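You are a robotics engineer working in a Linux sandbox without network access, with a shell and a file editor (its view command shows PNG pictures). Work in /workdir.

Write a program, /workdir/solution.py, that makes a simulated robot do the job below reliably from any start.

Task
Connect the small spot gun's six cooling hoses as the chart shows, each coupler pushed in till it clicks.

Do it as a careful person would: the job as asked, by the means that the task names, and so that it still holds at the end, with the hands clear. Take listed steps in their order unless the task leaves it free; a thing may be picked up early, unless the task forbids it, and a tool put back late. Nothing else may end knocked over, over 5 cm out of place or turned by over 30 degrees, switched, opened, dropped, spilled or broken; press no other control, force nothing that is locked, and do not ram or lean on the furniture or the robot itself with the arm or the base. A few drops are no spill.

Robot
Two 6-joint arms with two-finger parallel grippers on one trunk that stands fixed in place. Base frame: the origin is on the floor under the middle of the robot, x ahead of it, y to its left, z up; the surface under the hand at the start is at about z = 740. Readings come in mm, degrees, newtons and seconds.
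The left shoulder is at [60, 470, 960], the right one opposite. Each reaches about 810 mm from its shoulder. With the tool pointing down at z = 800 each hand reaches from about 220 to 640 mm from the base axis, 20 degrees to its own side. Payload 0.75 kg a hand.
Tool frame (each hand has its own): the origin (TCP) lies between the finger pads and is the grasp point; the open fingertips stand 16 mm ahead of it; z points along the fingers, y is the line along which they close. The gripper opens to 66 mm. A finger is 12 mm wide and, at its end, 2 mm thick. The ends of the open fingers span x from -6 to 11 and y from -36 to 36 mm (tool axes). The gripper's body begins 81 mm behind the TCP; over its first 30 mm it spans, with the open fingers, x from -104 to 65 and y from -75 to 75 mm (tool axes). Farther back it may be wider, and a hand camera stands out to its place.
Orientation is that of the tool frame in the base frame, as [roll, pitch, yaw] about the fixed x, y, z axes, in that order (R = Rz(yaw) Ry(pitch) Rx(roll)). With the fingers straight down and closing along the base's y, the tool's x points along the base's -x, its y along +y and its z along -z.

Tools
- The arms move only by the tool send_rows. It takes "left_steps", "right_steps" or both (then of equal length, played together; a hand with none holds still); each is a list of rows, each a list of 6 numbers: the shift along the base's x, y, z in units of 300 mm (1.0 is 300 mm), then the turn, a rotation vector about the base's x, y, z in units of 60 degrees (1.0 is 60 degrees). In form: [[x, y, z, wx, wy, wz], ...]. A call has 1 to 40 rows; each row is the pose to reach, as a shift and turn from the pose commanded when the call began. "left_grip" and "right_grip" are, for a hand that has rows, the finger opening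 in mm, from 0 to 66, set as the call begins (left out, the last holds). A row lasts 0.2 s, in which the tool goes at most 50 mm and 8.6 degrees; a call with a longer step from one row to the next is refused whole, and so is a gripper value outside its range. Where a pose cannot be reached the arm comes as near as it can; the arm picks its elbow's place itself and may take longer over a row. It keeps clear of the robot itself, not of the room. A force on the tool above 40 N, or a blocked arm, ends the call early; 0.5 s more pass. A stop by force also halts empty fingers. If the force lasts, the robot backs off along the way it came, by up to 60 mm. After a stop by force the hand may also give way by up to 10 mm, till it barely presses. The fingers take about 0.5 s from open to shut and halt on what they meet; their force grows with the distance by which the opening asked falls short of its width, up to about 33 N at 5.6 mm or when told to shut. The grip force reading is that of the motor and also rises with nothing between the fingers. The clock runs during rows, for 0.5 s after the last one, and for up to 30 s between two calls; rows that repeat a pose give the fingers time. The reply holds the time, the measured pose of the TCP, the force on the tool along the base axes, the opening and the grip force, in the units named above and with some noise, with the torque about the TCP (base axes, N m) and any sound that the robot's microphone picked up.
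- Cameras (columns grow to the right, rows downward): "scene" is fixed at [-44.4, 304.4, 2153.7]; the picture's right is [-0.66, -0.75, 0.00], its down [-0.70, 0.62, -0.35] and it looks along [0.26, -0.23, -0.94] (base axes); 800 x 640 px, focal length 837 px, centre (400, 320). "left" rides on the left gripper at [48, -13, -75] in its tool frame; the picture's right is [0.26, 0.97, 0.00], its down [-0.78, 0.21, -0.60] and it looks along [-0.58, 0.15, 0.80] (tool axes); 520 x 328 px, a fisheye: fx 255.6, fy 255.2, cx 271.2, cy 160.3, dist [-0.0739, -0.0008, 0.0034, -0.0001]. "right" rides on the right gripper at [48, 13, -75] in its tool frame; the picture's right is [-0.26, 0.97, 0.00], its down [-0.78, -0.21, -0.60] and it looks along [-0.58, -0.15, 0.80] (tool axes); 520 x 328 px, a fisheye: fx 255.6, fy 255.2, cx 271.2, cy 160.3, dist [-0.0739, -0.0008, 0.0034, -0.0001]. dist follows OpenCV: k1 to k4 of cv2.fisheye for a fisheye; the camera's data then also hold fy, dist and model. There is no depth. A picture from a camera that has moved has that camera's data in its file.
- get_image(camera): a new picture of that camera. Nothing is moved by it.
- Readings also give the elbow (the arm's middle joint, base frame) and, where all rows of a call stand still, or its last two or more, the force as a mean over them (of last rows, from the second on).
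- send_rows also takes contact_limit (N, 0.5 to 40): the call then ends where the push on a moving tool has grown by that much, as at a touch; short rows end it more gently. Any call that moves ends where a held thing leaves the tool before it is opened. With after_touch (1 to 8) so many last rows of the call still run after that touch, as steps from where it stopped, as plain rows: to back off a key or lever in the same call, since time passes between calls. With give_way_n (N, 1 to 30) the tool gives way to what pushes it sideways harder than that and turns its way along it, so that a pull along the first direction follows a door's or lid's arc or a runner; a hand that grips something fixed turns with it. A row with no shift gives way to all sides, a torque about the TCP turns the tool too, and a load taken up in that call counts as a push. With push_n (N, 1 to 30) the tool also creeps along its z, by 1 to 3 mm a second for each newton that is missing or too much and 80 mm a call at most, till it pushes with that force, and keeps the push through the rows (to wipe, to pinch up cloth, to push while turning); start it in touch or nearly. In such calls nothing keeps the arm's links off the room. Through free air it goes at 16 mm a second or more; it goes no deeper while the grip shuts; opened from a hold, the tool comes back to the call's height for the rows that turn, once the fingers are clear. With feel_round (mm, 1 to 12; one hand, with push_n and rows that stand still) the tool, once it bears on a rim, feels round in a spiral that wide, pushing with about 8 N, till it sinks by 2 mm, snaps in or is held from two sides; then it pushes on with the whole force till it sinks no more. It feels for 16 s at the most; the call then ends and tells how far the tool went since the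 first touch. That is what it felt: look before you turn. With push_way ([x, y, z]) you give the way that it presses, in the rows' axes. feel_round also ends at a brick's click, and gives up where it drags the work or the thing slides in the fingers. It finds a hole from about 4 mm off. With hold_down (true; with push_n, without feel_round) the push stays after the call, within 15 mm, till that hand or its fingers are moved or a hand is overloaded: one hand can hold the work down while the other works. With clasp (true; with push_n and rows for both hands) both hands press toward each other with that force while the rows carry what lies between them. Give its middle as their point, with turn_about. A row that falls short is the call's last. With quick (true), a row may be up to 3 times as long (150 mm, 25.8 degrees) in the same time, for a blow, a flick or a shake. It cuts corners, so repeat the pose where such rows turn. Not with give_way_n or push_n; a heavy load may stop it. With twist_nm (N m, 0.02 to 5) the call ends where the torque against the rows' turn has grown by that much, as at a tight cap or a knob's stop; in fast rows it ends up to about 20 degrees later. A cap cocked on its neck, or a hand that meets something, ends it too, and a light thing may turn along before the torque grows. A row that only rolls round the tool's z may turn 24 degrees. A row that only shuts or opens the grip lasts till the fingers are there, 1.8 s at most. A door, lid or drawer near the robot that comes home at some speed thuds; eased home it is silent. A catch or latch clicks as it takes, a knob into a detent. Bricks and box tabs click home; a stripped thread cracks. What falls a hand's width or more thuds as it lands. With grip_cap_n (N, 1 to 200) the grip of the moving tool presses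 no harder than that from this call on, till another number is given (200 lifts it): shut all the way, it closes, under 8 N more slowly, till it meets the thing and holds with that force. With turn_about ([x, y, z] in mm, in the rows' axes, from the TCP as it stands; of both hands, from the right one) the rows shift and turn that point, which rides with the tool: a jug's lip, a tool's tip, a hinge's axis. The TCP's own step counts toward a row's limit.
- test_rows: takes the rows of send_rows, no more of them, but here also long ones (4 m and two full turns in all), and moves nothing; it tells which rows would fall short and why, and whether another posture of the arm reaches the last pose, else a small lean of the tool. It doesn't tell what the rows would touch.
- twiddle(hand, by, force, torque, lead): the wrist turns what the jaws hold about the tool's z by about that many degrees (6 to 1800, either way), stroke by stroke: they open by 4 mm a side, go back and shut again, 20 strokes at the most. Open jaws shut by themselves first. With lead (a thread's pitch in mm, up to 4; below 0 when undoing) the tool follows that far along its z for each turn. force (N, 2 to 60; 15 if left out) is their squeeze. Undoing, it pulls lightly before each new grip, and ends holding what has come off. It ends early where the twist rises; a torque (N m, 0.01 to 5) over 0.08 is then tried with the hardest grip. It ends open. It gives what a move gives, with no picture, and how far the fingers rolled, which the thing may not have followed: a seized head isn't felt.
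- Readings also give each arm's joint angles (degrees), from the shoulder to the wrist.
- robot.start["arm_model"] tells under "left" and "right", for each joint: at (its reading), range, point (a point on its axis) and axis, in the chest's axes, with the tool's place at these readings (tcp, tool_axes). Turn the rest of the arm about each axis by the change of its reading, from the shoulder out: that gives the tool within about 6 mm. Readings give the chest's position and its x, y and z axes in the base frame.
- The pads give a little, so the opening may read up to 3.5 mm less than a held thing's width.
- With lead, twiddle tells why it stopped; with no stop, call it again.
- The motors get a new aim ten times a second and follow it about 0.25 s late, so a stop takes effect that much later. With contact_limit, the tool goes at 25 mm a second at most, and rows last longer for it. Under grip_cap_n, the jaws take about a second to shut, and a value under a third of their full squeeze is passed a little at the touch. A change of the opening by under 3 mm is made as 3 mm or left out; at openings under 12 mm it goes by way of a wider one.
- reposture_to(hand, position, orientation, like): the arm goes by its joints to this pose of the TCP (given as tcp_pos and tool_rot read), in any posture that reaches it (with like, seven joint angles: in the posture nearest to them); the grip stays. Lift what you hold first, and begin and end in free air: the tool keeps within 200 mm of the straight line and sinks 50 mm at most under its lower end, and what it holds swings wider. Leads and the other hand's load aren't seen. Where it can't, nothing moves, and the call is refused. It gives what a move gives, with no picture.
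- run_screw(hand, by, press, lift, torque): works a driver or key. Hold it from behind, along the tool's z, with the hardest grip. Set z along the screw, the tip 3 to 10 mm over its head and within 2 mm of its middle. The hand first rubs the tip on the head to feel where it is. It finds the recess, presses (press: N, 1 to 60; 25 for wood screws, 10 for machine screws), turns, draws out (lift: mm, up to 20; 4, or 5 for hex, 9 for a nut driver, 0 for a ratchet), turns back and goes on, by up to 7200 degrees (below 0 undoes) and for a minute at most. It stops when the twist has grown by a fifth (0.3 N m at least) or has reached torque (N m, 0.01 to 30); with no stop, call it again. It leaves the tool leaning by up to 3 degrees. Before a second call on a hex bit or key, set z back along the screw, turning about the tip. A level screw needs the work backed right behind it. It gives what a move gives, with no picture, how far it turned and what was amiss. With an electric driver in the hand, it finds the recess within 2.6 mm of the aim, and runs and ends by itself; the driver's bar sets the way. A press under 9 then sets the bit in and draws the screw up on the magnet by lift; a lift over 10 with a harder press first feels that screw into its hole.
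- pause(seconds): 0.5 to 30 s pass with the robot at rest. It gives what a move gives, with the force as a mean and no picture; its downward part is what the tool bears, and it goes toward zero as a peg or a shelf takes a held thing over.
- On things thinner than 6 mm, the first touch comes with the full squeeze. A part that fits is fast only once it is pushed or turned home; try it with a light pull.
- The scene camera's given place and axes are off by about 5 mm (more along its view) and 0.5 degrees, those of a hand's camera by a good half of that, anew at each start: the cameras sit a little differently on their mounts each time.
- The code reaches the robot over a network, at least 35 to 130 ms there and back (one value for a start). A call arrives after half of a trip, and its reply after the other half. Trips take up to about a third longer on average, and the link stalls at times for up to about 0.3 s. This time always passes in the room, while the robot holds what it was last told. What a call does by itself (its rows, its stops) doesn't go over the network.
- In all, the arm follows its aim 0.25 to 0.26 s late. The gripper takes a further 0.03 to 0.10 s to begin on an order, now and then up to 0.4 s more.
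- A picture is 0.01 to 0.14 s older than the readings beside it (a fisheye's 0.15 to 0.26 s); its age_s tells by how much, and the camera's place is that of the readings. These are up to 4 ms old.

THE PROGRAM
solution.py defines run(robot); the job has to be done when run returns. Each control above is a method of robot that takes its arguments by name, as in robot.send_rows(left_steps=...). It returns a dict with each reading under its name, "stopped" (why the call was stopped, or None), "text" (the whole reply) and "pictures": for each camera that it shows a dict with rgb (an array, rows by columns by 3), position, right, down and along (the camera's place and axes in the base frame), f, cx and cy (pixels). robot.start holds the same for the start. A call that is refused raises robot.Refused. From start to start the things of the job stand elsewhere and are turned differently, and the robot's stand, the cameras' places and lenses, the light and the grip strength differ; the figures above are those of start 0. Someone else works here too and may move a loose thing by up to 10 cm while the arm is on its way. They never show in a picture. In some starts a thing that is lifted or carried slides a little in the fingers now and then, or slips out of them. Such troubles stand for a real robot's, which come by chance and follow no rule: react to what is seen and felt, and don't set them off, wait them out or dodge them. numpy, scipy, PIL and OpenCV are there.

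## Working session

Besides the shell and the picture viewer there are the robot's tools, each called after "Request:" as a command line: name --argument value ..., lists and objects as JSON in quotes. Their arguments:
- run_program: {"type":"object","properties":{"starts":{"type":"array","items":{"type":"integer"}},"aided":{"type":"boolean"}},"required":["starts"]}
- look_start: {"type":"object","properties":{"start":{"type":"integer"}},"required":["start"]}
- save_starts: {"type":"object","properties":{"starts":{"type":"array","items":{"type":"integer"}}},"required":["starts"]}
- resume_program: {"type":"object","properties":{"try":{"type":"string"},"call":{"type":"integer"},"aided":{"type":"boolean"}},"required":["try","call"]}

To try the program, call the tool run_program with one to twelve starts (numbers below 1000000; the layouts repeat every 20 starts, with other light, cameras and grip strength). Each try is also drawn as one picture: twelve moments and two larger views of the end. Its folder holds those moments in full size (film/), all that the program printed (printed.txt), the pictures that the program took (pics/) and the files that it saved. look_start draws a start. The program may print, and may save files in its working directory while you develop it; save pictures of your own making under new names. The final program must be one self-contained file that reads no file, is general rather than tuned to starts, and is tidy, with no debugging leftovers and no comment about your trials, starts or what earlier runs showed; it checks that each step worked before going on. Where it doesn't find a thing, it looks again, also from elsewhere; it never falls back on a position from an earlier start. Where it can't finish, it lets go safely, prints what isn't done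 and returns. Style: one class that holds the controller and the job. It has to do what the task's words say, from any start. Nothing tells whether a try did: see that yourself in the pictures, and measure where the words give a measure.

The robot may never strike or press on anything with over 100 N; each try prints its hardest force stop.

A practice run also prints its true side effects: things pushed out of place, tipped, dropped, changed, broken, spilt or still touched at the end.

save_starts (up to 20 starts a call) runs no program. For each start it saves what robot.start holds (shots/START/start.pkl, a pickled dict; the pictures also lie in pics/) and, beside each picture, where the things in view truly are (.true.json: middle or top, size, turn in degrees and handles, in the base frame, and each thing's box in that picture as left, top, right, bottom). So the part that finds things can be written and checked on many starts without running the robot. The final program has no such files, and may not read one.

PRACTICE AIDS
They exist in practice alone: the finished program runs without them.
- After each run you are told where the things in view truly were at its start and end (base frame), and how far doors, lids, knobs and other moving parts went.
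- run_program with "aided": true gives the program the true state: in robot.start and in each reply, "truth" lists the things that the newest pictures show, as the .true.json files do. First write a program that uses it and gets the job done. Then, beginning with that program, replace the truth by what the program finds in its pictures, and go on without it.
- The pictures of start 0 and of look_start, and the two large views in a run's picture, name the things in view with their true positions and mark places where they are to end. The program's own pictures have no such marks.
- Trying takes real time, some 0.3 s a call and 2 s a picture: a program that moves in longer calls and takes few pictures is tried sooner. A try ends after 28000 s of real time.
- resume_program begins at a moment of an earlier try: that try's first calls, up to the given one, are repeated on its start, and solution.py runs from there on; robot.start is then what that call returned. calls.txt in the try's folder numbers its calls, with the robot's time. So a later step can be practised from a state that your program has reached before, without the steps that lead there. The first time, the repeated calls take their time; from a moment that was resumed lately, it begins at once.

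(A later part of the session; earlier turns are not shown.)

View /workdir/v/m.png

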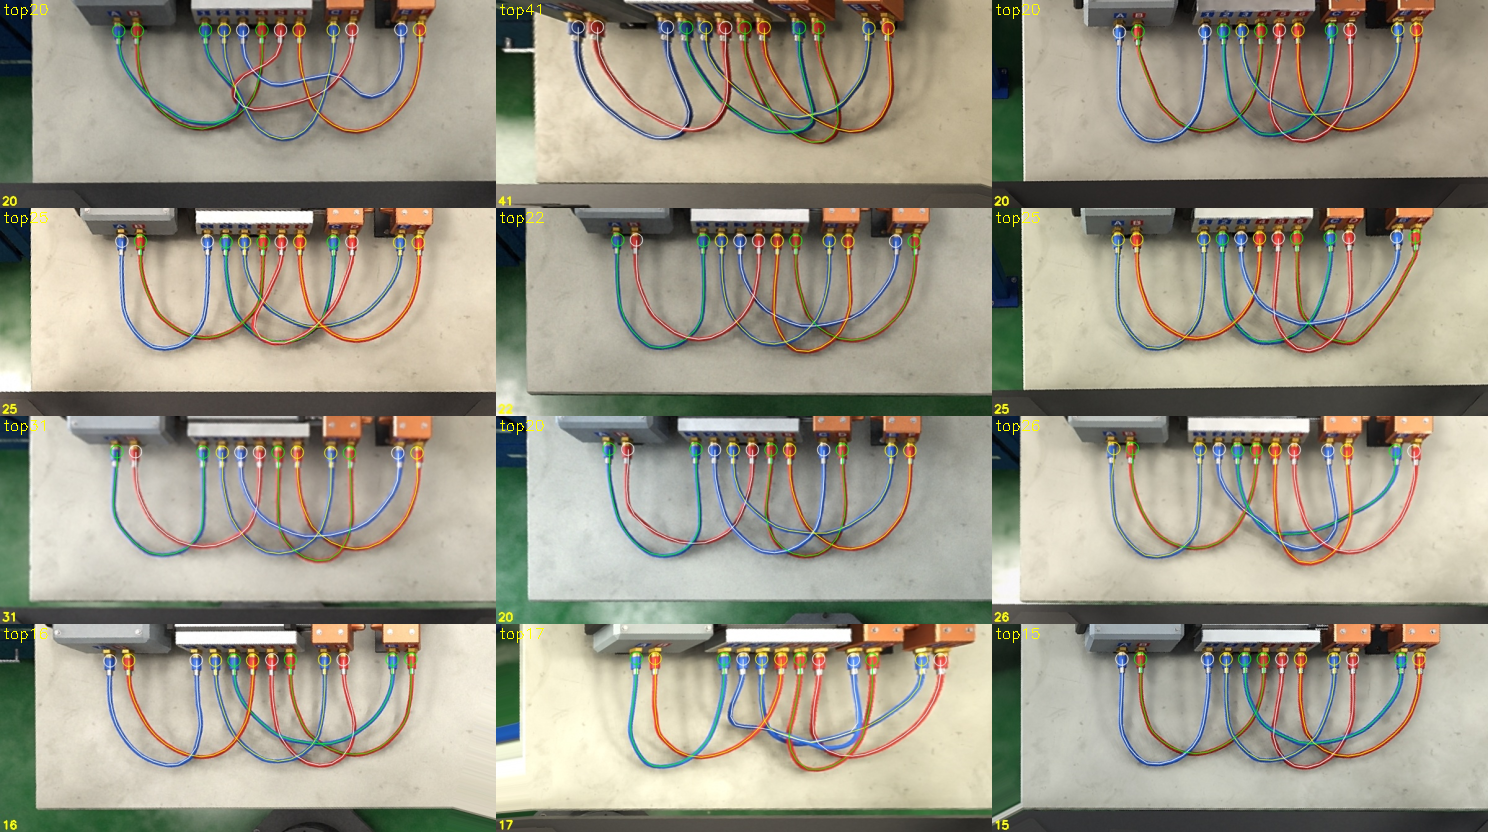

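```bash
cd /workdir && wc -l main.py && cat build.py && sed -n 1,420p main.py
```

```text
1586 main.py
import sys,re,pickle,zlib,base64
# build.py final | build.py CYCLES [FORCED [RUN/start/cycle]]
s=open('/workdir/main.py').read()
if sys.argv[1]=='final':
    s=''.join(l for l in s.splitlines(True) if not l.rstrip().endswith('#D'))
else:
    R='None'
    if len(sys.argv)>3:
        run,st,c=sys.argv[3].split('/'); d='/workdir/runs/%s_start%s'%(run,st); S=pickle.load(open(d+'/state%02d.pkl'%int(c),'rb'))
        R=repr(base64.b64encode(zlib.compress(pickle.dumps(dict(state=S['state'],hoses=S['hoses'])))).decode()); print('t =',S['t'])
        L=open(d+'/calls.txt').read().splitlines()
        print([l[:70] for l in L if any(abs(float(x)-S['t'])<.6 for x in re.findall(r'\d+\.\d+',l)[:1])])
    s+=open('/workdir/debug_tail.py').read().replace('LIMIT',sys.argv[1]).replace('FORCED',(sys.argv[2:] or ['0'])[0]).replace('RESUMED',R)
open('/workdir/solution.py','w').write(s)
"""Connects the spot gun's six cooling hoses as its chart shows.

The scene camera finds the gun and traces the hoses. One coupler at a time is then picked up and
pushed into its socket, guided by the camera of the hand that holds it. Lengths are in mm, angles in
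degrees, and poses are 4 x 4 matrices in the base frame.
"""
import itertools
from collections import namedtuple
from functools import partial, reduce
from operator import itemgetter

import cv2
import numpy as np
from numpy.linalg import inv, norm
from scipy.spatial import KDTree
from scipy.spatial.transform import Rotation as Rot

EX, EY, EZ = np.eye(3)
DOWN = np.diag([-1., 1, -1, 1])
HANDS = ('left', 'right')

# The chart: the two sockets of each hose, the left one first.
CHART = {'blue': ['A1', '2C', '3E'], 'red': ['B4', '5D', '6F']}
PAIRS = [pair for pairs in CHART.values() for pair in pairs]
COLOUR = {name: colour for colour, pairs in CHART.items() for name in ''.join(pairs)}
PARTNER = {a: b for pair in PAIRS for a, b in (pair, pair[::-1])}

# The gun's frame lies in the mouth of socket 1, with x into the socket and z up.
SOCKET_Y = dict(zip('AB123456CDEF', (166, 130, 0, -36, -72, -108, -144, -180, -245, -281, -374, -410)))
BORE_RADIUS, LABEL = 4.9, np.array([7.5, 0, 25.2])
GUN_BOXES = [((7, 130), (45, 250), (-24, 80)), ((7, 130), (-430, 45), (-22, 42)), ((70, 130), (-430, 45), (42, 85)),
             ((0, 7), (-420, 176), (-10, 10)), ((20, 130), (-400, 200), (-62, -22))]
TABLE_EDGE_X, TABLE_EDGE_Y, ROOM_END_Y = -297, 359, -560

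# In the base frame: the robot's deck and an arm's foot, which the grippers must keep out of, and the heights of things.
DECK_BOXES = [((0, 179), (-1000, 1000), (0, 841)), ((0, 172), (410, 530), (0, 885)), ((0, 150), (385, 555), (0, 920))]
WORK_AREA = ((180, 560), (-520, 520))
TABLE_Z, HOSE_Z, LYING_Z, SOCKET_Z = 740, 744.5, 748.5, 802
DRAG_Z, CARRY_Z, TRAVEL_Z = 774, 852, 930

# A coupler's frame lies in the middle of its body, with x toward its tip. Parts: from, to, radius, surface.
NOTHING, TINT, BRASS, STEEL = range(4)
COUPLER = [(-31, -25, 4.5, TINT), (-25, -15, 5.6, STEEL), (-15, 7, 8.5, TINT), (7, 14, 8.5, BRASS),
           (14, 15, 8.2, TINT), (15, 29, 4.0, BRASS)]
TIP, SEATED, STUB, HOSE_LENGTH, LOOP_DEPTH, TRACE_STEP = 29, -15, 27, 446, 215, 5
LINKS, SPRINGINESS = 20, 500  # a hose as a chain from coupler to coupler; its stiffness over a coupler's friction

# In the tool's frame, with a finger's y counted from its pad: the finger's end as its camera sees it, and cross
# sections of fingers and gripper (z, least x, greatest x, greatest y).
FINGER_RIDGE, FINGER_TIP, FINGER_HEEL, FINGER_BACK = np.array(
    [[10.0, 9.1, 6.8], [8.3, .8, 19.4], [-1.7, .3, 18.1], [-8.7, 2.3, -.9]])
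FINGER_SECTIONS = [(19.4, -2, 8.5, 2.5), (6.8, -6, 10, 9), (-6, -10, 11, 10), (-20, -13, 13, 14), (-34, -18, 15, 20),
                   (-48, -23, 20, 25), (-64, -28, 27, 28)]
BODY_SECTIONS = [(-68, 30, 65, 32), (-81, -40, 15, 75), (-81, -104, 65, 28), (-140, -45, 45, 45)]
LOOK_OPENING, GRASP_OPENING = 44, 26

# Ways to hold a thing: tilt back over the hose, lean to the side, and turn about the vertical.
PLUG_GRIPS = list(itertools.product((20, 28, 12), (0, -10, 10, -20, 20), [0]))
SHIFT_GRIPS = list(itertools.product((20, 0), (0, -12, 12, -24, 24, -35, 35), (0, 180)))

# Pushes on a coupler in newtons, each with the depth that its tip must have reached before.
PUSHES = [(1, -9), (4, -9), (8, 1), (13, 6), (30, 7), (13, 7), (38, 7), (13, 7), (46, 7), (13, 7), (56, 7)]
PULLS = (13, 19, 26, 13, 33, 13, 40, 13, 48, 13, 56)

UPPER_ARM, FOREARM, HAND_LENGTH = 305.9, 300, 200
TOOL_IN_WRIST = np.column_stack([-EZ, EY, EX])
JOINT_RANGE = np.array([[-120, 10.5, 20, -120, 10, -168], [120, 175, 160, 120, 121, 168]])
DEAD_BAND = np.array([.14, 1.0, .33, .1, .22, .1])
STIFFNESS = np.array([220, 265, 227, 110, 110, 110])  # N m per radian

CHANNELS = {'red': (1, -2, .3), 'blue': (-.7, -.6, 1), 'brass': (.2, .8, -1), 'light': (.33, .33, .33)}

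End = namedtuple('End', 'pose score socket')
Hose = namedtuple('Hose', 'colour shape ends doubt')
Trail = namedtuple('Trail', 'at yaw cost length parent sparse')
Edges = namedtuple('Edges', 'points along brighter channels')
Grasp = namedtuple('Grasp', 'hand colour thing on_hose held way_out seat')
Plan = namedtuple('Plan', 'cost grasp socket goal')


# Geometry

def unit(v):
    return v / np.maximum(norm(v, axis=-1, keepdims=True), 1e-12)


def turn(rotvec):
    return Rot.from_rotvec(rotvec, degrees=True).as_matrix()


def rotvec(R):
    return Rot.from_matrix(R[..., :3, :3]).as_rotvec(degrees=True)


def pose(position=(0, 0, 0), rotation=np.eye(3)):
    T = np.tile(np.eye(4), np.shape(position)[:-1] + (1, 1))
    T[..., :3, :3], T[..., :3, 3] = rotation, position
    return T


def rolled(angle):
    return pose(rotation=turn(angle * EX))


def raised(T, height):
    return pose(np.maximum(T[..., :3, 3], [-np.inf, -np.inf, height]), T[..., :3, :3])


def apply(T, points):
    return np.asarray(points, float) @ T[:3, :3].T + T[:3, 3]


def heading(yaw, pitch=0):
    yaw, pitch = np.broadcast_arrays(np.radians(yaw), np.radians(pitch))
    return np.stack([np.cos(yaw) * np.cos(pitch), np.sin(yaw) * np.cos(pitch), np.sin(pitch)], -1)


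def axes_along(yaw, pitch=0):
    return np.stack([heading(yaw, pitch), heading(yaw + 90), heading(yaw, pitch + 90)], -1)


def level_pose(position, yaw):
    return pose(position, axes_along(yaw))


def bearing(v):
    return np.degrees(np.arctan2(v[..., 1], v[..., 0]))


def wrap(angle):
    return (angle + 180) % 360 - 180


def lattice(*axes):
    return np.stack(np.meshgrid(*axes, indexing='ij'), -1).reshape(-1, len(axes)).astype(float)


def span(reach, step):
    return np.arange(-round(reach / step), round(reach / step) + 1) * step


def excess(value, limit):
    return np.maximum(value - limit, 0)


def ranked(costs, count=20):
    """The indices of the least costs, the very least first."""
    return np.unravel_index(np.argsort(costs, None)[:count], costs.shape)


def resample(line, links):
    along = np.r_[0, norm(np.diff(line, axis=0), axis=1).cumsum()]
    return np.column_stack([np.interp(np.linspace(0, along[-1], links + 1), along, column) for column in line.T])


def box_distance(points, boxes):
    """How far each point lies outside the nearest box."""
    columns = np.moveaxis(points, -1, 0).astype(np.float32, order='C')
    return reduce(np.minimum, (reduce(np.maximum, (np.maximum(low - c, c - high) for c, (low, high) in zip(columns, box)))
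                               for box in boxes))


# Arms

def joints_at(shoulder, T):
    """Waist, upper arm, elbow and the three wrist angles that put the tool at T."""
    wrist = T[..., :3, 3] - HAND_LENGTH * T[..., :3, 2] - shoulder
    reach = norm(wrist, axis=-1)
    slope = np.degrees(np.arcsin(wrist[..., 2] / reach))
    up, down = (np.degrees(np.arccos(np.clip((a * a + reach ** 2 - b * b) / (2 * a * reach), -1, 1)))
                for a, b in ((UPPER_ARM, FOREARM), (FOREARM, UPPER_ARM)))
    M = axes_along(bearing(wrist), slope - down).swapaxes(-1, -2) @ T[..., :3, :3] @ TOOL_IN_WRIST.T
    hand = np.degrees([np.arctan2(M[..., 1, 0], -M[..., 2, 0]), np.arccos(np.clip(M[..., 0, 0], -1, 1)),
                       np.arctan2(M[..., 0, 1], M[..., 0, 2])])
    return np.stack([bearing(wrist), slope + up, up + down, *hand], -1)


def tool_at(shoulder, q):
    waist, upper, lower = q[..., 0], q[..., 1], q[..., 1] - q[..., 2]
    R = axes_along(waist, lower) @ Rot.from_euler('XYX', q[..., 3:], degrees=True).as_matrix() @ TOOL_IN_WRIST
    wrist = shoulder + UPPER_ARM * heading(waist, upper) + FOREARM * heading(waist, lower)
    return pose(wrist + HAND_LENGTH * R[..., 2], R)


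def tool_yaw(shoulder, T):
    """The tool's yaw, counted through the range of the wrist."""
    waist = bearing(T[..., :3, 3] - HAND_LENGTH * T[..., :3, 2] - shoulder)
    return waist + wrap(bearing(T[..., :3, 1]) - 90 - waist)


def route(shoulder, poses, stride=28):
    """Closely spaced tool poses on the straight lines from the first pose through the others."""
    legs = []
    for A, B in zip(poses, poses[1:]):
        spin = (tool_yaw(shoulder, B) - tool_yaw(shoulder, A)) * EZ
        rest, shift = rotvec(turn(-spin) @ B[:3, :3] @ A[:3, :3].T), (B - A)[:3, 3]
        count = int(max(norm(shift) / stride, (norm(spin) + norm(rest)) / 5)) + 1
        k = np.arange(1, count + 1)[:, None] / count
        legs.append(pose(A[:3, 3] + k * shift, turn(k * spin) @ turn(k * rest) @ A[:3, :3]))
    return np.concatenate(legs)


def strain(q):
    """Cost of an arm's posture: it grows near the joints' limits, and steeply beyond them."""
    beyond = np.maximum(JOINT_RANGE[0] - q, q - JOINT_RANGE[1])
    return .4 * excess(40, q[..., 2]) + .3 * excess(25, q[..., 4]) + 8 * excess(beyond, -1.5).sum(-1)


def holding(tilt, lean=0, flip=0, on_hose=False):
    """Pose of the tool in the frame of the thing that it holds, as deep as the table allows at that lean."""
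    R, lean = turn(-tilt * EY) @ DOWN[:3, :3], np.radians(abs(lean))
    depth = (4 - 5 * np.sin(lean) if on_hose else 7.3 - 9 * np.sin(lean)) / np.cos(lean)
    return level_pose((0, 0, 0), flip) @ pose([-4.5, 0, -depth] - R @ (FINGER_TIP * [1, 0, 1]), R)


def taking(things, grips, on_hose=False):
    """Poses of the tool that take each lying thing with each grip."""
    return things[..., None, :, :] @ [rolled(grip[1]) @ holding(*grip, on_hose) for grip in grips]


def hovering(tool):
    return tool @ pose([12, 0, -50])


def gripper_points(tools, opening):
    """Points on the gripper at each pose, nine to a cross section."""
    sections = [(z, low, high, y + opening / 2) for z, low, high, y in FINGER_SECTIONS] + BODY_SECTIONS
    points = np.vstack([lattice(np.linspace(low, high, 3), (-y, 0, y), [z]) for z, low, high, y in sections])
    return points @ tools[..., :3, :3].swapaxes(-1, -2) + tools[..., None, :3, 3]


def parking_pose(shoulder, eye):
    """Where a hand rests: out to its side, or in over the deck if that hides much less of the work from the eye."""
    side = np.sign(shoulder[1])
    poses = level_pose(shoulder + [[140, 70 * side, 90], [0, -157 * side, 90]], np.array([0, -90 * side])) @ DOWN
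    rays = gripper_points(poses, 66) - eye
    hidden = (box_distance(eye + rays * (TABLE_Z - eye[2]) / rays[..., 2:], [WORK_AREA]) <= 0).mean(-1)
    return poses[int(hidden[0] > hidden[1] + .1)]


# Hoses

def hose_from(colour, ends, path, doubt):
    """A hose by its traced path; an end that isn't seen is put where the path leads."""
    if len(ends) < 2:
        yaw = bearing(path[-1] - path[-4])
        ends = [ends[0], End(level_pose(path[-1] * [1, 1, 0] + STUB * heading(yaw) + LYING_Z * EZ, yaw), 0, None)]
    return Hose(colour, resample(np.vstack([ends[0].pose[:3, 3], path, ends[1].pose[:3, 3]]), LINKS), ends, doubt)


def reverse(hose):
    return hose._replace(shape=hose.shape[::-1], ends=hose.ends[::-1])


def seats(hose):
    return {end.socket for end in hose.ends if end.socket}


def astray(hose, plugged):
    """Whether a hose sits in a socket that it can't stay in: its other end has gone, or must go, to a wrong one."""
    a, b = (end.socket for end in hose.ends)
    return bool(a) and b != PARTNER[a] and bool(b or PARTNER[a] in plugged)


def loop_depth(pair, points):
    """How deep points of the gun's frame lie within the loop that a hose makes between a pair of sockets."""
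    left, right = (SOCKET_Y[name] for name in pair)
    aside = abs(2 * points[..., 1] - left - right) / (left - right + 20)
    return points[..., 0] + LOOP_DEPTH - 100 * aside ** 3


def crowd_of(hoses):
    """A search tree of points along the hoses and their couplers, and in the room below them."""
    coupler = np.vstack([lattice((-12, -4, 4, 10), (-4, 4), [4]), lattice((18, 25), [0], [0])])
    points = np.vstack([np.empty((0, 3))] + [resample(hose.shape, 5 * LINKS) for hose in hoses]
                       + [apply(end.pose, coupler) for hose in hoses for end in hose.ends])
    points = np.vstack([points - drop * EZ for drop in range(0, 70, 6)])
    return KDTree(points[points[:, 2] > TABLE_Z - 2])


def dragged(hose, nodes, ways, released):
    """Where a hose comes to lie when each of these nodes is led along its way (x, y, turn).

    The hose is taken for a level elastic rod that rubs on the table with its couplers alone. Its state is the
    place of its first node and the angles of its links.
    """
    count, links, anchored = len(nodes), np.diff(hose.shape[:, :2], axis=0), bool(hose.ends[0].socket)
    lengths = .985 * norm(links, axis=1)
    rest = np.r_[hose.shape[0, :2], np.unwrap(np.radians(bearing(links)))]
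    marks = np.column_stack([np.zeros(count), np.full(count, LINKS), nodes])
    levers = lengths * (marks[..., None] > np.arange(LINKS))
    one = np.eye(LINKS + 2)
    bends, gripped = np.diff(one[2:], axis=0), one[2 + np.minimum(nodes, LINKS - 1)]
    springs = SPRINGINESS * bends.T @ bends
    state = np.tile(rest, (count, 1))

    def directions(quarters=0):
        return heading(np.degrees(state[:, 2:]) + 90 * quarters)[..., :2]

    def places():
        return state[:, None, :2] + levers @ directions()

    stages = [(a + k * (b - a), True) for a, b in zip(ways, ways[1:]) for k in (.25, .5, .75, 1)]
    for aim, held in stages + [(ways[-1], not released)] * 4:
        goal, slid = places(), np.full((count, 3), 10.)
        goal[:, 2] = aim[:, :2]
        turned = rest + gripped * np.radians(aim[:, 2:])
        clamps = 100 * SPRINGINESS * (held * gripped + anchored * one[2])
        drags = clamps + .01 * SPRINGINESS * one[2:].sum(0)
        for _ in range(4):
            grips = np.repeat([1, 1, 0] / np.maximum(slid, .1) + [10 * anchored, 0, 10 * held], 2, 1)
            J = np.concatenate([np.tile(np.eye(2), (count, 3, 1, 1)),
                                levers[:, :, None] * directions(1).swapaxes(1, 2)[:, None]], -1).reshape(count, 6, -1)
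            pulls = J.swapaxes(1, 2) * grips[:, None]
            load = pulls @ (goal - places()).reshape(count, 6, 1) + (clamps * (turned - state) - state @ springs)[..., None]
            state = state + np.linalg.solve(pulls @ J + springs + drags[:, None] * one, load)[..., 0]
            slid = norm(places() - goal, axis=-1)
    flat = np.concatenate([state[:, None, :2], lengths[:, None] * directions()], 1).cumsum(1)
    return np.dstack([flat, np.full((count, LINKS + 1), LYING_Z)])


def link_yaws(shapes):
    return np.unwrap(bearing(np.diff(shapes, axis=-2)) % 360, period=360)


def winding(shapes, seat, name):
    """The yaw of a hose's last end, counted from where it has to point in that socket to leave a plain loop."""
    yaw = link_yaws(shapes)[..., -1]
    return yaw - 360 * (SOCKET_Y[name] < SOCKET_Y[seat]) if seat else wrap(yaw)


# Pictures

def pixels(pic, points):
    x, y, z = np.moveaxis((points - pic['position']) @ np.transpose([pic['right'], pic['down'], pic['along']]), -1, 0)
    if pic.get('model') == 'fisheye':
        r = np.maximum(np.hypot(x, y), 1e-9)
        t = np.arctan2(r, z)
        scale = t * np.polyval([*pic['dist'][::-1], 1], t * t) / r
    else:
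        scale = 1 / np.maximum(z, 1e-6)
    return np.stack([pic['f'] * x * scale + pic['cx'], pic.get('fy', pic['f']) * y * scale + pic['cy']], -1)


def carried(pic, T):
    """The picture with its camera's place and axes moved by T."""
    axes = {axis: T[:3, :3] @ pic[axis] for axis in ('right', 'down', 'along')}
    return dict(pic, position=apply(T, pic['position']), maps=None, **axes)


def in_picture(pic, uv):
    return ((uv > 1) & (uv < np.array(pic['rgb'].shape[1::-1]) - 2)).all(-1)


def sample(image, uv):
    flat = uv.reshape(-1, 2).astype(np.float32)
    padded = np.concatenate([flat, np.zeros((512 - len(flat) % 512, 2), np.float32)]).reshape(-1, 512, 2)
    values = cv2.remap(image, padded, None, cv2.INTER_LINEAR, borderMode=cv2.BORDER_REPLICATE)
    return values.reshape((-1,) + image.shape[2:])[:len(flat)].reshape(uv.shape[:-1] + image.shape[2:])


def area(pic, points):
    """A map of the pixels that lie within the outline of these points."""
    outline = cv2.convexHull(pixels(pic, points).round().astype(np.int32))
    return cv2.fillConvexPoly(np.zeros(pic['rgb'].shape[:2], np.float32), outline, 1)


def colour_maps(pic):
    """How red, blue, brassy and dark each pixel is (0 to 1), with the table taken as white."""
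    if not pic.get('maps'):
        rgb = pic['rgb'].astype(np.float32)
        uv = pixels(pic, lattice(np.arange(200, 520, 5), np.arange(-500, 500, 5), [TABLE_Z]))
        table = sample(rgb, uv[in_picture(pic, uv)])
        white = np.median(table[table.min(1) >= .7 * np.percentile(table.min(1), 85)], 0)
        r, g, b = np.moveaxis(rgb / white, -1, 0)
        maps = dict(red=(r - g - abs(g - b)) / .65, blue=(b - np.maximum(r, g)) / .52,
                    brass=(np.minimum(r, g) - b - np.maximum(r - g - .25, 0)) / .35,
                    dark=(.45 - np.maximum.reduce([r, g, b])) / .1, gun=0 * r)
        pic['maps'] = {name: np.clip(m, 0, 1) for name, m in maps.items()}
    return pic['maps']


def seen(pic, name, points):
    """A colour map's values where the picture shows these points."""
    uv = pixels(pic, points)
    return sample(colour_maps(pic)[name], uv) * in_picture(pic, uv)


# The scene camera's view

def find_gun(pic):
    """Pose of the gun by its row of sockets and labels, and how well these fit."""
    def scores(places):
        total = 0
        for name, offset in SOCKET_Y.items():
            at = np.column_stack([places[:, :2], np.full(len(places), SOCKET_Z)]) + offset * heading(places[:, 2] + 90)
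            for shift, weight in (((0, -7, 0), 1), ((0, 7, 0), 1), ((3, 0, 10), 1), ((0, 0, -8), 1),
                                  ((0, -18, 0), -2), ((0, 18, 0), -2)):
                total = total + weight * seen(pic, 'brass', at + shift)
            total = total + sum(seen(pic, COLOUR[name], at + LABEL + side * EY) for side in (-8, 8))
        return total / (4 * len(SOCKET_Y))

    coarse = lattice(np.arange(400, 660, 4), np.arange(-100, 350, 4), span(9, 1.5))
    fine = coarse[scores(coarse).argmax()] + lattice(span(5, .5), span(4, .5), span(1.5, .25))
    score = scores(fine)
    x, y, yaw = fine[score.argmax()]
    return level_pose([x, y, SOCKET_Z], yaw), score.max()


def socket_pose(gun, name):
    return gun @ pose(SOCKET_Y[name] * EY)


def blank_gun(pic, gun):
    """Clears the gun out of the colour maps, and adds maps of all that may hide a hose, such as the table's edges."""
    maps = colour_maps(pic)
    cover = maps['gun'] = np.maximum(*(
        area(pic, apply(gun, np.vstack([lattice([0], ys, [-12]), lattice([8, 400], ys, [-20, top])])))
        for ys, top in (((45, 250), 80), ((-428, 45), 42))))
    table = lattice(np.linspace(TABLE_EDGE_X, 300, 9), np.linspace(-800, TABLE_EDGE_Y, 9), [TABLE_Z - SOCKET_Z])
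```

```bash
cd /workdir && sed -n 420,800p main.py
```

```text
    table = lattice(np.linspace(TABLE_EDGE_X, 300, 9), np.linspace(-800, TABLE_EDGE_Y, 9), [TABLE_Z - SOCKET_Z])
    beyond = 1.4 * (1 - area(pic, apply(gun, table)))
    for name in ('red', 'blue', 'brass'):
        maps[name] *= 1 - cover
    for colour, other in itertools.permutations(CHART):
        hiding = np.maximum.reduce([cover, beyond, maps[other], maps['brass'], maps['dark']])
        maps['over ' + colour] = cv2.dilate(hiding, np.ones((3, 3)))
    maps['brass'] *= 1 - area(pic, apply(gun, lattice((-11, 8), (-422, 178), (-10, 10))))


def coupler_scores(pic, colour, places):
    """How well a lying coupler fits at each (x, y, yaw); the gun may hide its body."""
    centre = np.column_stack([places[:, :2], np.full(len(places), LYING_Z)])
    axis = heading(places[:, 2])
    side = unit(np.cross(pic['position'] - centre, axis))

    def mean(name, along, across, height):
        surface = centre + height * np.cross(axis, side)
        return np.mean([seen(pic, name, surface + s * axis + t * side) for s in along for t in across], 0)

    body = (mean(colour, (-12, -4, 3), (-6, 0, 6), 6) + .6 * mean('gun', (-12, -4, 3), (-6, 0, 6), 6)
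            - .3 * mean(colour, (-10, 0), (-12, 12), 0))
    brass = (mean('brass', (11,), (-5, 0, 5), 7) + 2 * mean('brass', (19, 25), (-1.5, 1.5), 2)) / 3
    neck = mean(colour, (-30, -35), (-2, 2), 2) - mean(colour, (-21, -19), (-2, 2), 5)
    return np.minimum(.4 * body + .35 * brass + .25 * neck, 2 * np.minimum(body, brass))


def find_couplers(pic, colour, seated):
    """What looks like a lying coupler of that colour, apart from the seated ones."""
    spots = lattice(np.arange(130, 660, 2.5), np.arange(-620, 620, 2.5), [LYING_Z])
    spots = spots[seen(pic, colour, spots) + seen(pic, 'gun', spots) > .5]
    around = np.vstack([radius * heading(np.arange(0, 360, 15)) for radius in (11, 22)])
    spots = spots[seen(pic, 'brass', spots[:, None] + around).max(1) > .35]
    for end in seated:
        spots = spots[norm(pixels(pic, spots) - pixels(pic, end.pose[:3, 3]), axis=1) > 7]
    places = np.column_stack([np.repeat(spots[:, :2], 36, 0), np.tile(np.arange(0, 360, 10), len(spots))])
    scores, found = coupler_scores(pic, colour, places), []
    while len(found) < 9 - len(seated) and scores.max(initial=0) > .4:
        near = places[scores.argmax()] + lattice(span(2, .5), span(2, .5), span(9, 1.5))
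        fine = coupler_scores(pic, colour, near)
        x, y, yaw = near[fine.argmax()]
        found.append(End(level_pose([x, y, LYING_Z], yaw), fine.max(), None))
        scores[norm(places[:, :2] - (x, y), axis=1) < 13] = 0
    return found


def hose_height(distance):
    """Height of a hose at that distance from a seated coupler."""
    k = min(max(distance, 0) / 170, 1)
    return SOCKET_Z - (SOCKET_Z - HOSE_Z) * k * k * (3 - 2 * k)


def follow(pic, colour, end):
    """The likeliest courses of a hose from one of its ends, as a tree of places; the last is the best at full length."""
    turns = np.array([-22, -13, -7, -3, 0, 3, 7, 13, 22])
    at, yaw = apply(end.pose, [-STUB * EX]), bearing(-end.pose[None, :3, 0])
    cost, bend = np.zeros(1), np.zeros(1)
    steps, earlier = [(at, yaw, cost, [0], [-1])], 0
    for length in range(TRACE_STEP, HOSE_LENGTH, TRACE_STEP):
        z, count = hose_height(length if end.socket else np.inf), len(at)
        parent, change = np.repeat(np.arange(count), len(turns)), np.tile(turns, count)
        yaw = yaw[parent] + change
        at = at[parent] + heading(yaw) * np.sqrt(TRACE_STEP ** 2 - (z - at[0, 2]) ** 2)
        at[:, 2] = z
        cut = seen(pic, colour, at + np.array([-7, -2.2, 2.2, 7])[:, None, None] * heading(yaw + 90))
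        ridge = (cut[1] + cut[2]) / 4 + np.maximum(cut[1] - cut[0], cut[2] - cut[3]) / 2
        misfit = 1 - np.maximum(ridge, .5 * seen(pic, 'over ' + colour, at))
        cost = cost[parent] + 2 * misfit ** 2 + (change / 16) ** 2 + ((change - bend[parent]) / 12) ** 2
        width = 900 if length < .6 * HOSE_LENGTH else 200 if length + TRACE_STEP < HOSE_LENGTH else 1
        alive = cheapest(np.column_stack([at[:, :2] / 1.5, yaw / 4]), cost)[:width]
        at, yaw, cost, bend = at[alive], yaw[alive], cost[alive], .6 * bend[parent[alive]] + .4 * change[alive]
        steps.append((at, yaw, cost, [length] * len(alive), earlier + parent[alive]))
        earlier += count
    at, yaw, cost, length, parent = map(np.concatenate, zip(*steps))
    return Trail(at, yaw, cost, length, parent, cheapest(np.column_stack([at[:, :2] / 4, length / 10]), cost))


def cheapest(cells, costs):
    """The index of the cheapest item in each cell of a unit grid, in the order of their costs."""
    order = np.argsort(costs)
    return order[np.sort(np.unique(cells[order].astype(int) @ [1, 10 ** 4, 10 ** 8], return_index=True)[1])]


def course(trail, i):
    """The points that lead to a trail's i-th place."""
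    chain = [i]
    while trail.parent[chain[-1]] >= 0:
        chain.append(trail.parent[chain[-1]])
    return trail.at[chain[::-1]]


def join(ahead, back, slack, kinked):
    """Cost and points of the best hose of about the right length in which the courses from two ends meet.

    A hose that rears up looks shorter than it is, and kinked.
    """
    def marks(trail, facing, reach):
        rows = trail.sparse if kinked else np.flatnonzero(abs(trail.length - HOSE_LENGTH / 2) <= reach)
        return rows, np.column_stack([trail.at[rows, :2] / 2.5, facing * 6 * (not kinked) * heading(trail.yaw[rows]),
                                      facing * (trail.length[rows] - HOSE_LENGTH / 2 + 15 * kinked) / slack])

    (i, asked), (j, offered) = marks(ahead, 1, TRACE_STEP / 2), marks(back, -1, 3 * slack + TRACE_STEP)
    gaps, nearest = KDTree(np.c_[offered, np.sqrt(back.cost[j])]).query(np.c_[asked, 0 * i], distance_upper_bound=12)
    costs = ahead.cost[i] + gaps ** 2 + 18 * kinked
    best = costs.argmin()
    return costs[best], np.vstack([course(ahead, i[best]), course(back, j[nearest[best] % len(j)])[-2::-1]])


def lone_hose(colour, end, trail):
    return hose_from(colour, [end], course(trail, -1), trail.cost[-1] + 6)


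def possible_hoses(pic, colour, ends):
    """The likeliest hose from each end alone, and between any two."""
    trails = [follow(pic, colour, end) for end in ends]
    hoses = [lone_hose(colour, end, trail) for end, trail in zip(ends, trails)]
    for (a, ahead), (b, back) in itertools.combinations(zip(ends, trails), 2):
        slack = 5 + 6 * (bool(a.socket) + bool(b.socket))
        misfit, path = min(join(ahead, back, slack, False), join(ahead, back, 25, True), key=itemgetter(0))
        if misfit < np.inf:
            hoses.append(hose_from(colour, [a, b], path, misfit))
    return hoses


def hose_cost(hose, plugged, known):
    """A hose is the likelier for lying or sitting where a known hose did, and for joining the sockets that it should."""
    stayed = any(norm(hose.shape - old.shape[::way], axis=1).max() < 18 for old in known for way in (1, -1))
    settled = len(seats(hose)) == 2 and seats(hose) in map(seats, known)
    couplers = sum(30 * (end.score - .4) for end in hose.ends if end.score)
    return hose.doubt - couplers - 5 * stayed - 15 * settled + 14 * astray(hose, plugged)


def readings_of(pic, colour, gun, candidates, cost_of):
    """Sets of these hoses with their costs, best first. A good set accounts for all that is seen, and for nothing twice."""
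    hoses = sorted(candidates, key=cost_of)[:40]
    costs = [cost_of(hose) - 100 * len(seats(hose)) for hose in hoses]
    spots = lattice(np.arange(TABLE_EDGE_X, 40, 4), np.arange(ROOM_END_Y, TABLE_EDGE_Y, 4), [HOSE_Z - SOCKET_Z])
    spots = pixels(pic, apply(gun, spots)[seen(pic, colour, apply(gun, spots)) > .6])
    lines = [resample(hose.shape, 10 * LINKS) for hose in hoses]
    gaps = np.array([KDTree(pixels(pic, line)).query(spots)[0] for line in lines] + [99 + spots[:, 0]])
    shared = np.array([(KDTree(line[:, :2]).query(np.array(lines)[:, ::5, :2])[0] < 4).sum(1) for line in lines])
    readings = []
    for count in range(len(CHART[colour]) + 1):
        for chosen in itertools.combinations(range(len(hoses)), count):
            used = [id(end) for k in chosen for end in hoses[k].ends]
            if len(set(used)) == len(used):
                unexplained = gaps[[*chosen, -1]].min(0) > 6.5
                twice = sum(.5 * shared[pair] + 3 * excess(shared[pair], 24) for pair in itertools.combinations(chosen, 2))
                cost = sum(costs[k] for k in chosen) + .3 * unexplained.sum() + twice + 50 * (len(CHART[colour]) - count)
                doubts = [hoses[k].doubt + .3 * (gaps[k][unexplained] < 16).sum() for k in chosen]
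                readings.append((cost, [hoses[k]._replace(doubt=doubt) for k, doubt in zip(chosen, doubts)]))
    return sorted(readings, key=itemgetter(0))[:30]


def without(pic, colour, hoses):
    """The picture with these hoses taken for things that may hide a hose of that colour."""
    maps, lines = dict(colour_maps(pic)), [pixels(pic, hose.shape).round().astype(np.int32) for hose in hoses]
    taken = cv2.polylines(np.zeros_like(maps[colour]), lines, False, 1, 4)
    maps[colour], maps['over ' + colour] = maps[colour] * (1 - taken), np.maximum(maps['over ' + colour], taken)
    return dict(pic, maps=maps)


def trace_hoses(pic, colour, gun, plugged, known):
    """The likeliest ways to read the picture as the hoses of that colour, best first: cost and hoses.

    A clear end that finds no partner may have been followed along another hose; it is followed again without those.
    """
    seated = [End(socket_pose(gun, name) @ pose(SEATED * EX), 1, name) for name in plugged if COLOUR[name] == colour]
    ends = seated + find_couplers(pic, colour, seated)
    candidates, cost_of = possible_hoses(pic, colour, ends), partial(hose_cost, plugged=plugged, known=known)
    readings = readings_of(pic, colour, gun, candidates, cost_of)
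    best, again = readings[0][1], []
    whole = [hose for hose in best if hose.ends[1].score > .55 and hose.doubt < 28]
    for end in ends:
        if end.score > .55 and not any(end is used for hose in whole for used in hose.ends):
            for others in (whole, [hose for hose in best if hose.ends[0] is not end]):
                again.append(lone_hose(colour, end, follow(without(pic, colour, others), colour, end)))
    return readings_of(pic, colour, gun, candidates + again, cost_of) if again else readings


def covers(pic, upper, lower):
    """How surely one hose lies across another (0 to 1): where they cross, the upper one keeps its colour."""
    def roughness(hose, other):
        line = resample(hose.shape, 250)
        near = KDTree(resample(other.shape, 250)[:, :2]).query(line[1:, :2])[0] < 7
        lanes = line + np.array([-2, 0, 2])[:, None, None] * heading(bearing(np.gradient(line, axis=0)) + 90)
        colours = sample(pic['rgb'].astype(np.float32), pixels(pic, lanes))
        return norm(np.diff(colours, axis=1), axis=-1).mean(0)[near].sum()

    a, b = roughness(upper, lower), roughness(lower, upper)
    return np.clip(4 * (b - a) / (a + b + 1), 0, 1)


def occupied(pic, gun, name):
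    """Whether a coupler is seen in that socket."""
    body = apply(socket_pose(gun, name), lattice((-26, -22, -18, -14), (-5, 0, 5), [0]))
    return seen(pic, COLOUR[name], body).mean() > .3


# The hand cameras' view

def register(scene, pic, centre, offset):
    """The offset from the scene picture's frame to a hand picture's around a point, and how well they match."""
    def patch(picture, middle, reach):
        spots = middle + lattice(span(reach, 2), span(reach, 2), [0])
        shown = in_picture(picture, pixels(picture, spots)) * (1 - seen(picture, 'dark', spots))
        shown *= 1 - seen(picture, 'gun', spots)
        maps = np.stack([seen(picture, name, spots) for name in ('red', 'blue', 'brass')] + [shown], -1)
        return cv2.GaussianBlur(maps.reshape(reach + 1, reach + 1, 4).astype(np.float32), (0, 0), 1.3)

    def overlay(a, b):
        return cv2.matchTemplate(np.ascontiguousarray(a), np.ascontiguousarray(b), cv2.TM_CCORR)

    near, far = patch(pic, centre + offset, 84), patch(scene, centre, 60)
    bell = np.exp(-.5 * (span(60, 2) / 30) ** 2).astype(np.float32)
    weighted = far[..., :3] * np.outer(bell, bell)[..., None]
    match = 2 * overlay(near[..., :3], weighted) / (
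        overlay((near[..., :3] ** 2).sum(-1), far[..., 3] * np.outer(bell, bell))
        + overlay(near[..., 3], (far[..., :3] * weighted).sum(-1)) + 15)
    shifts = lattice(span(24, 2), span(24, 2), [0])
    best = (match.ravel() - (norm(shifts, axis=1) / 60) ** 2).argmax()
    return offset + shifts[best], match.ravel()[best]


def roomier_side(pic, coupler):
    """The level direction from a lying coupler in which less is seen of other hoses."""
    level = level_pose(coupler[:3, 3], bearing(coupler[:3, 0]))
    flank = lattice(span(12, 3), np.arange(12, 24, 2), [0])
    left, right = (sum(seen(pic, colour, apply(level, side * flank)).sum() for colour in CHART) for side in (1, -1))
    return level[:3, 1] * (1 if left < right else -1)


def coupler_surface(eye, targets, margin=0):
    """What of a coupler the rays from eye through the targets meet first (the coupler's frame)."""
    d = targets - eye
    a, b = np.maximum((d[:, 1:] ** 2).sum(1), 1e-12), d[:, 1:] @ eye[1:]
    forward = np.where(abs(d[:, 0]) < 1e-9, 1e-9, d[:, 0])
    nearest, met = np.full(len(d), np.inf), np.full(len(d), NOTHING)
    for start, stop, radius, surface in COUPLER:
        square = b * b - a * (eye[1:] @ eye[1:] - (radius + margin) ** 2)
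        root = np.sqrt(np.maximum(square, 0))
        faces = np.array([start - margin - eye[0], stop + margin - eye[0]])[:, None] / forward
        enter, leave = np.maximum((-b - root) / a, faces.min(0)), np.minimum((-b + root) / a, faces.max(0))
        hit = (square > 0) & (enter < leave) & (enter < nearest)
        nearest[hit], met[hit] = enter[hit], surface
    return met


def radial(angle):
    return np.roll(heading(angle), 1, -1)


def flanks(eye, start, stop, radius):
    """Points on the two outlines of a cylinder along x, as seen from eye."""
    facing, spread = bearing(eye[1:]), np.degrees(np.arccos(min(radius / norm(eye[1:]), 1)))
    along = np.arange(start + 1, stop - .5, 1.5)[:, None] * EX
    return np.vstack([along + radius * radial(facing + side * spread) for side in (-1, 1)])


def coupler_edges(eye, colour):
    sides = np.vstack([flanks(eye, *part[:3]) for part in COUPLER[1:]])
    rims = np.vstack([s * EX + radius * radial(np.linspace(0, 360, int(radius * 4.5), endpoint=False)) for s, radius in
                      ((-25, 4.5), (-25, 5.6), (-15, 5.6), (-15, 8.5), (7, 8.5), (14, 8.5), (28.5, 3.8))])
    points, along = np.vstack([sides, rims]), np.vstack([np.tile(EX, (len(sides), 1)), unit(np.cross(EX, rims))])
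    across = unit(np.cross(along, points - eye))
    met = [coupler_surface(eye, points + k * across) for k in (-.9, -.15, .15, .9)]
    tint, brass = ((met[2] == surface) * 1 - (met[1] == surface) for surface in (TINT, BRASS))
    side = np.where(tint != 0, tint, brass)
    keep = (met[0] == met[1]) & (met[2] == met[3]) & (side != 0)
    return Edges(points[keep], along[keep], (across * side[:, None])[keep], np.where(tint != 0, colour, 'brass')[keep])


def hose_edges(eye, colour):
    points = flanks(eye, -14, 14, 4.1)
    return Edges(points, np.tile(EX, (len(points), 1)), points * [0, -1, -1], np.full(len(points), colour))


def finger_edges(opening):
    rows = [((a + k * (b - a) + opening / 2 * EY) * mirror, unit(b - a) * mirror, np.multiply(out, mirror), 'light')
            for mirror in ([1, 1, 1], [1, -1, 1])
            for a, b, out, count in ((FINGER_TIP, FINGER_RIDGE, [1, 0, 1], 10), (FINGER_TIP, FINGER_HEEL, [0, -1, 1], 6),
                                     (FINGER_HEEL, FINGER_BACK, [-1, -1, 0], 10))
            for k in np.linspace(.15, .85, count)]
    return Edges(*map(np.array, zip(*rows)))


def socket_edges(name, plugged, reach):
    """Outlines of the labels and of the empty bores within reach of a socket, in that socket's frame."""
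    rows = []
    for other, y in SOCKET_Y.items():
        centre = (y - SOCKET_Y[name]) * EY
        if norm(centre) <= reach:
            if other not in plugged:
                rows += [(centre + BORE_RADIUS * out, np.cross(EX, out), out, 'brass')
                         for out in radial(np.arange(0, 360, 18))]
            rows += [(centre + LABEL + side * half * out + k * run, run, -side * out, COLOUR[other])
                     for out, run, half, length in ((EY, EZ, 12, 8), (EZ, EY, 10, 10))
                     for side in (-1, 1) for k in np.linspace(-length, length, 7)]
    return Edges(*map(np.array, zip(*rows)))


def edge_pixels(pic, T, edges):
    """Pixels of the edge points, and the normals there toward the brighter side."""
    uv = pixels(pic, apply(T, edges.points))
    normal = unit(pixels(pic, apply(T, edges.points + .1 * edges.along)) - uv)[:, ::-1] * [1, -1]
    side = ((pixels(pic, apply(T, edges.points + .1 * edges.brighter)) - uv) * normal).sum(1)
    return uv, normal * np.sign(side)[:, None]


def edge_rises(pic, edges, uv, normal, blur):
    """How much each edge's channel rises across it, with the edges at the pixels uv (..., edges, 2)."""
    rises = np.zeros(uv.shape[:-1], np.float32)
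    for name in set(edges.channels):
        if (name, blur) not in pic:
            channel = pic['rgb'].astype(np.float32) @ np.float32(CHANNELS[name])
            pic[name, blur] = cv2.GaussianBlur(excess(channel, 0) if blur > 1 else channel, (0, 0), blur)
        these = edges.channels == name
        at, step = uv[..., these, :], max(blur, 1) * normal[these]
        rises[..., these] = sample(pic[name, blur], at + step) - sample(pic[name, blur], at - step)
    return rises * in_picture(pic, uv)


def search(pic, T, edges, doubt):
    """The pose near T, by random trials, at which the edges fit best; doubt is T's error along and about its axes."""
    rng, moves = np.random.default_rng(0), np.zeros((1, 6))
    edges = Edges(*(part[::1 + len(part) // 110] for part in edges))
    normal = edge_pixels(pic, T, edges)[1]
    for spread, blur, count in ((1, 4, 4000), (.35, 2.5, 1500), (.15, 1.5, 1000)):
        moves = rng.choice(moves, count) + spread * rng.normal(size=(count, 6)) * doubt
        points = edges.points @ turn(moves[:, 3:]).transpose(0, 2, 1) + moves[:, None, :3]
        score = np.tanh(edge_rises(pic, edges, pixels(pic, apply(T, points)), normal, blur) / 40).sum(1)
        moves = moves[np.argsort(.3 * ((moves / doubt) ** 2).sum(1) - score)[:30]]
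    return T @ pose(moves[0, :3], turn(moves[0, 3:]))


def fit(pic, guess, outline, doubt):
    """A thing's pose near the guess, its edges, and how well the picture bears out each of them (0 to 1)."""
    doubt = np.array(doubt, float)
    T = search(pic, guess, outline(guess), doubt)
    for reach in (4, 3, 2, 1.5, 1.5):
        edges = outline(T)
        uv, normal = edge_pixels(pic, T, edges)
        offsets = span(reach + .5, .25)
        rises = edge_rises(pic, edges, uv + offsets[:, None, None] * normal, normal, .7)
        peak = np.clip(rises.argmax(0), 1, len(offsets) - 2)
        a, b, c = (rises[peak + k, np.arange(len(uv))] for k in (-1, 0, 1))
        found = offsets[peak] + .25 * np.clip((a - c) / np.minimum(2 * (a - 2 * b + c), -1e-3), -.5, .5)
        weight = np.clip((b - 6) / 14, 0, 1) * (peak == rises.argmax(0))
        nudged = (pixels(pic, apply(T @ pose(e[:3], turn(e[3:])), edges.points)) for e in .01 * np.eye(6))
        J = np.column_stack([((moved - uv) * normal).sum(1) / .01 for moved in nudged])
        off, step = np.r_[(inv(guess) @ T)[:3, 3], rotvec(inv(guess) @ T)], np.zeros(6)
        for scale in (reach, reach / 2, reach / 3, reach / 3):
            w = weight / (1 + ((found - J @ step) / scale) ** 2) ** 2
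            step = np.linalg.solve(J.T @ (J * w[:, None]) + np.diag(doubt ** -2), J.T @ (w * found) - off / doubt ** 2)
        T = T @ pose(step[:3], turn(step[3:]))
    return T, edges, weight * (abs(found - J @ step) < .9)


def fit_thing(pic, guess, colour, on_hose, doubt):
    """Pose of a coupler or of a stretch of hose, and the share of its outline that is seen."""
    edges_from = hose_edges if on_hose else coupler_edges
    T, edges, support = fit(pic, guess, lambda T: edges_from(apply(inv(T), pic['position']), colour), doubt)
    DEBUG_FIT(pic, T, edges, support)  #D
    return T, support.mean()


def seek_thing(pic, guess, colour, on_hose, doubt):
    """As fit_thing, but what isn't well seen is sought higher up: a hose may arch, a coupler may stand on its nose."""
    centre, axes, sight = guess[:3, 3], guess[:3, :3], pic['position'] - guess[:3, 3]
    thing, share = fit_thing(pic, guess, colour, on_hose, doubt)
    if on_hose:
        guesses, doubt = pose(centre + np.outer((3, 13, 25, 38), sight / sight[2]), axes), [.1, 4, 5, .01, 8, 8]
    else:
        guesses, doubt = pose([centre + 7 * EZ], turn(22 * np.cross(EZ, axes[:, 0])) @ axes), [5, 4, 5, .01, 7, 7]
    for higher in guesses:
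        if share < .7:
            high, high_share = fit_thing(pic, higher, colour, on_hose, doubt)
            if high_share > share + .15 * on_hose and high[2, 3] > centre[2] - 1:
                thing, share = high, high_share
    return thing, share
```

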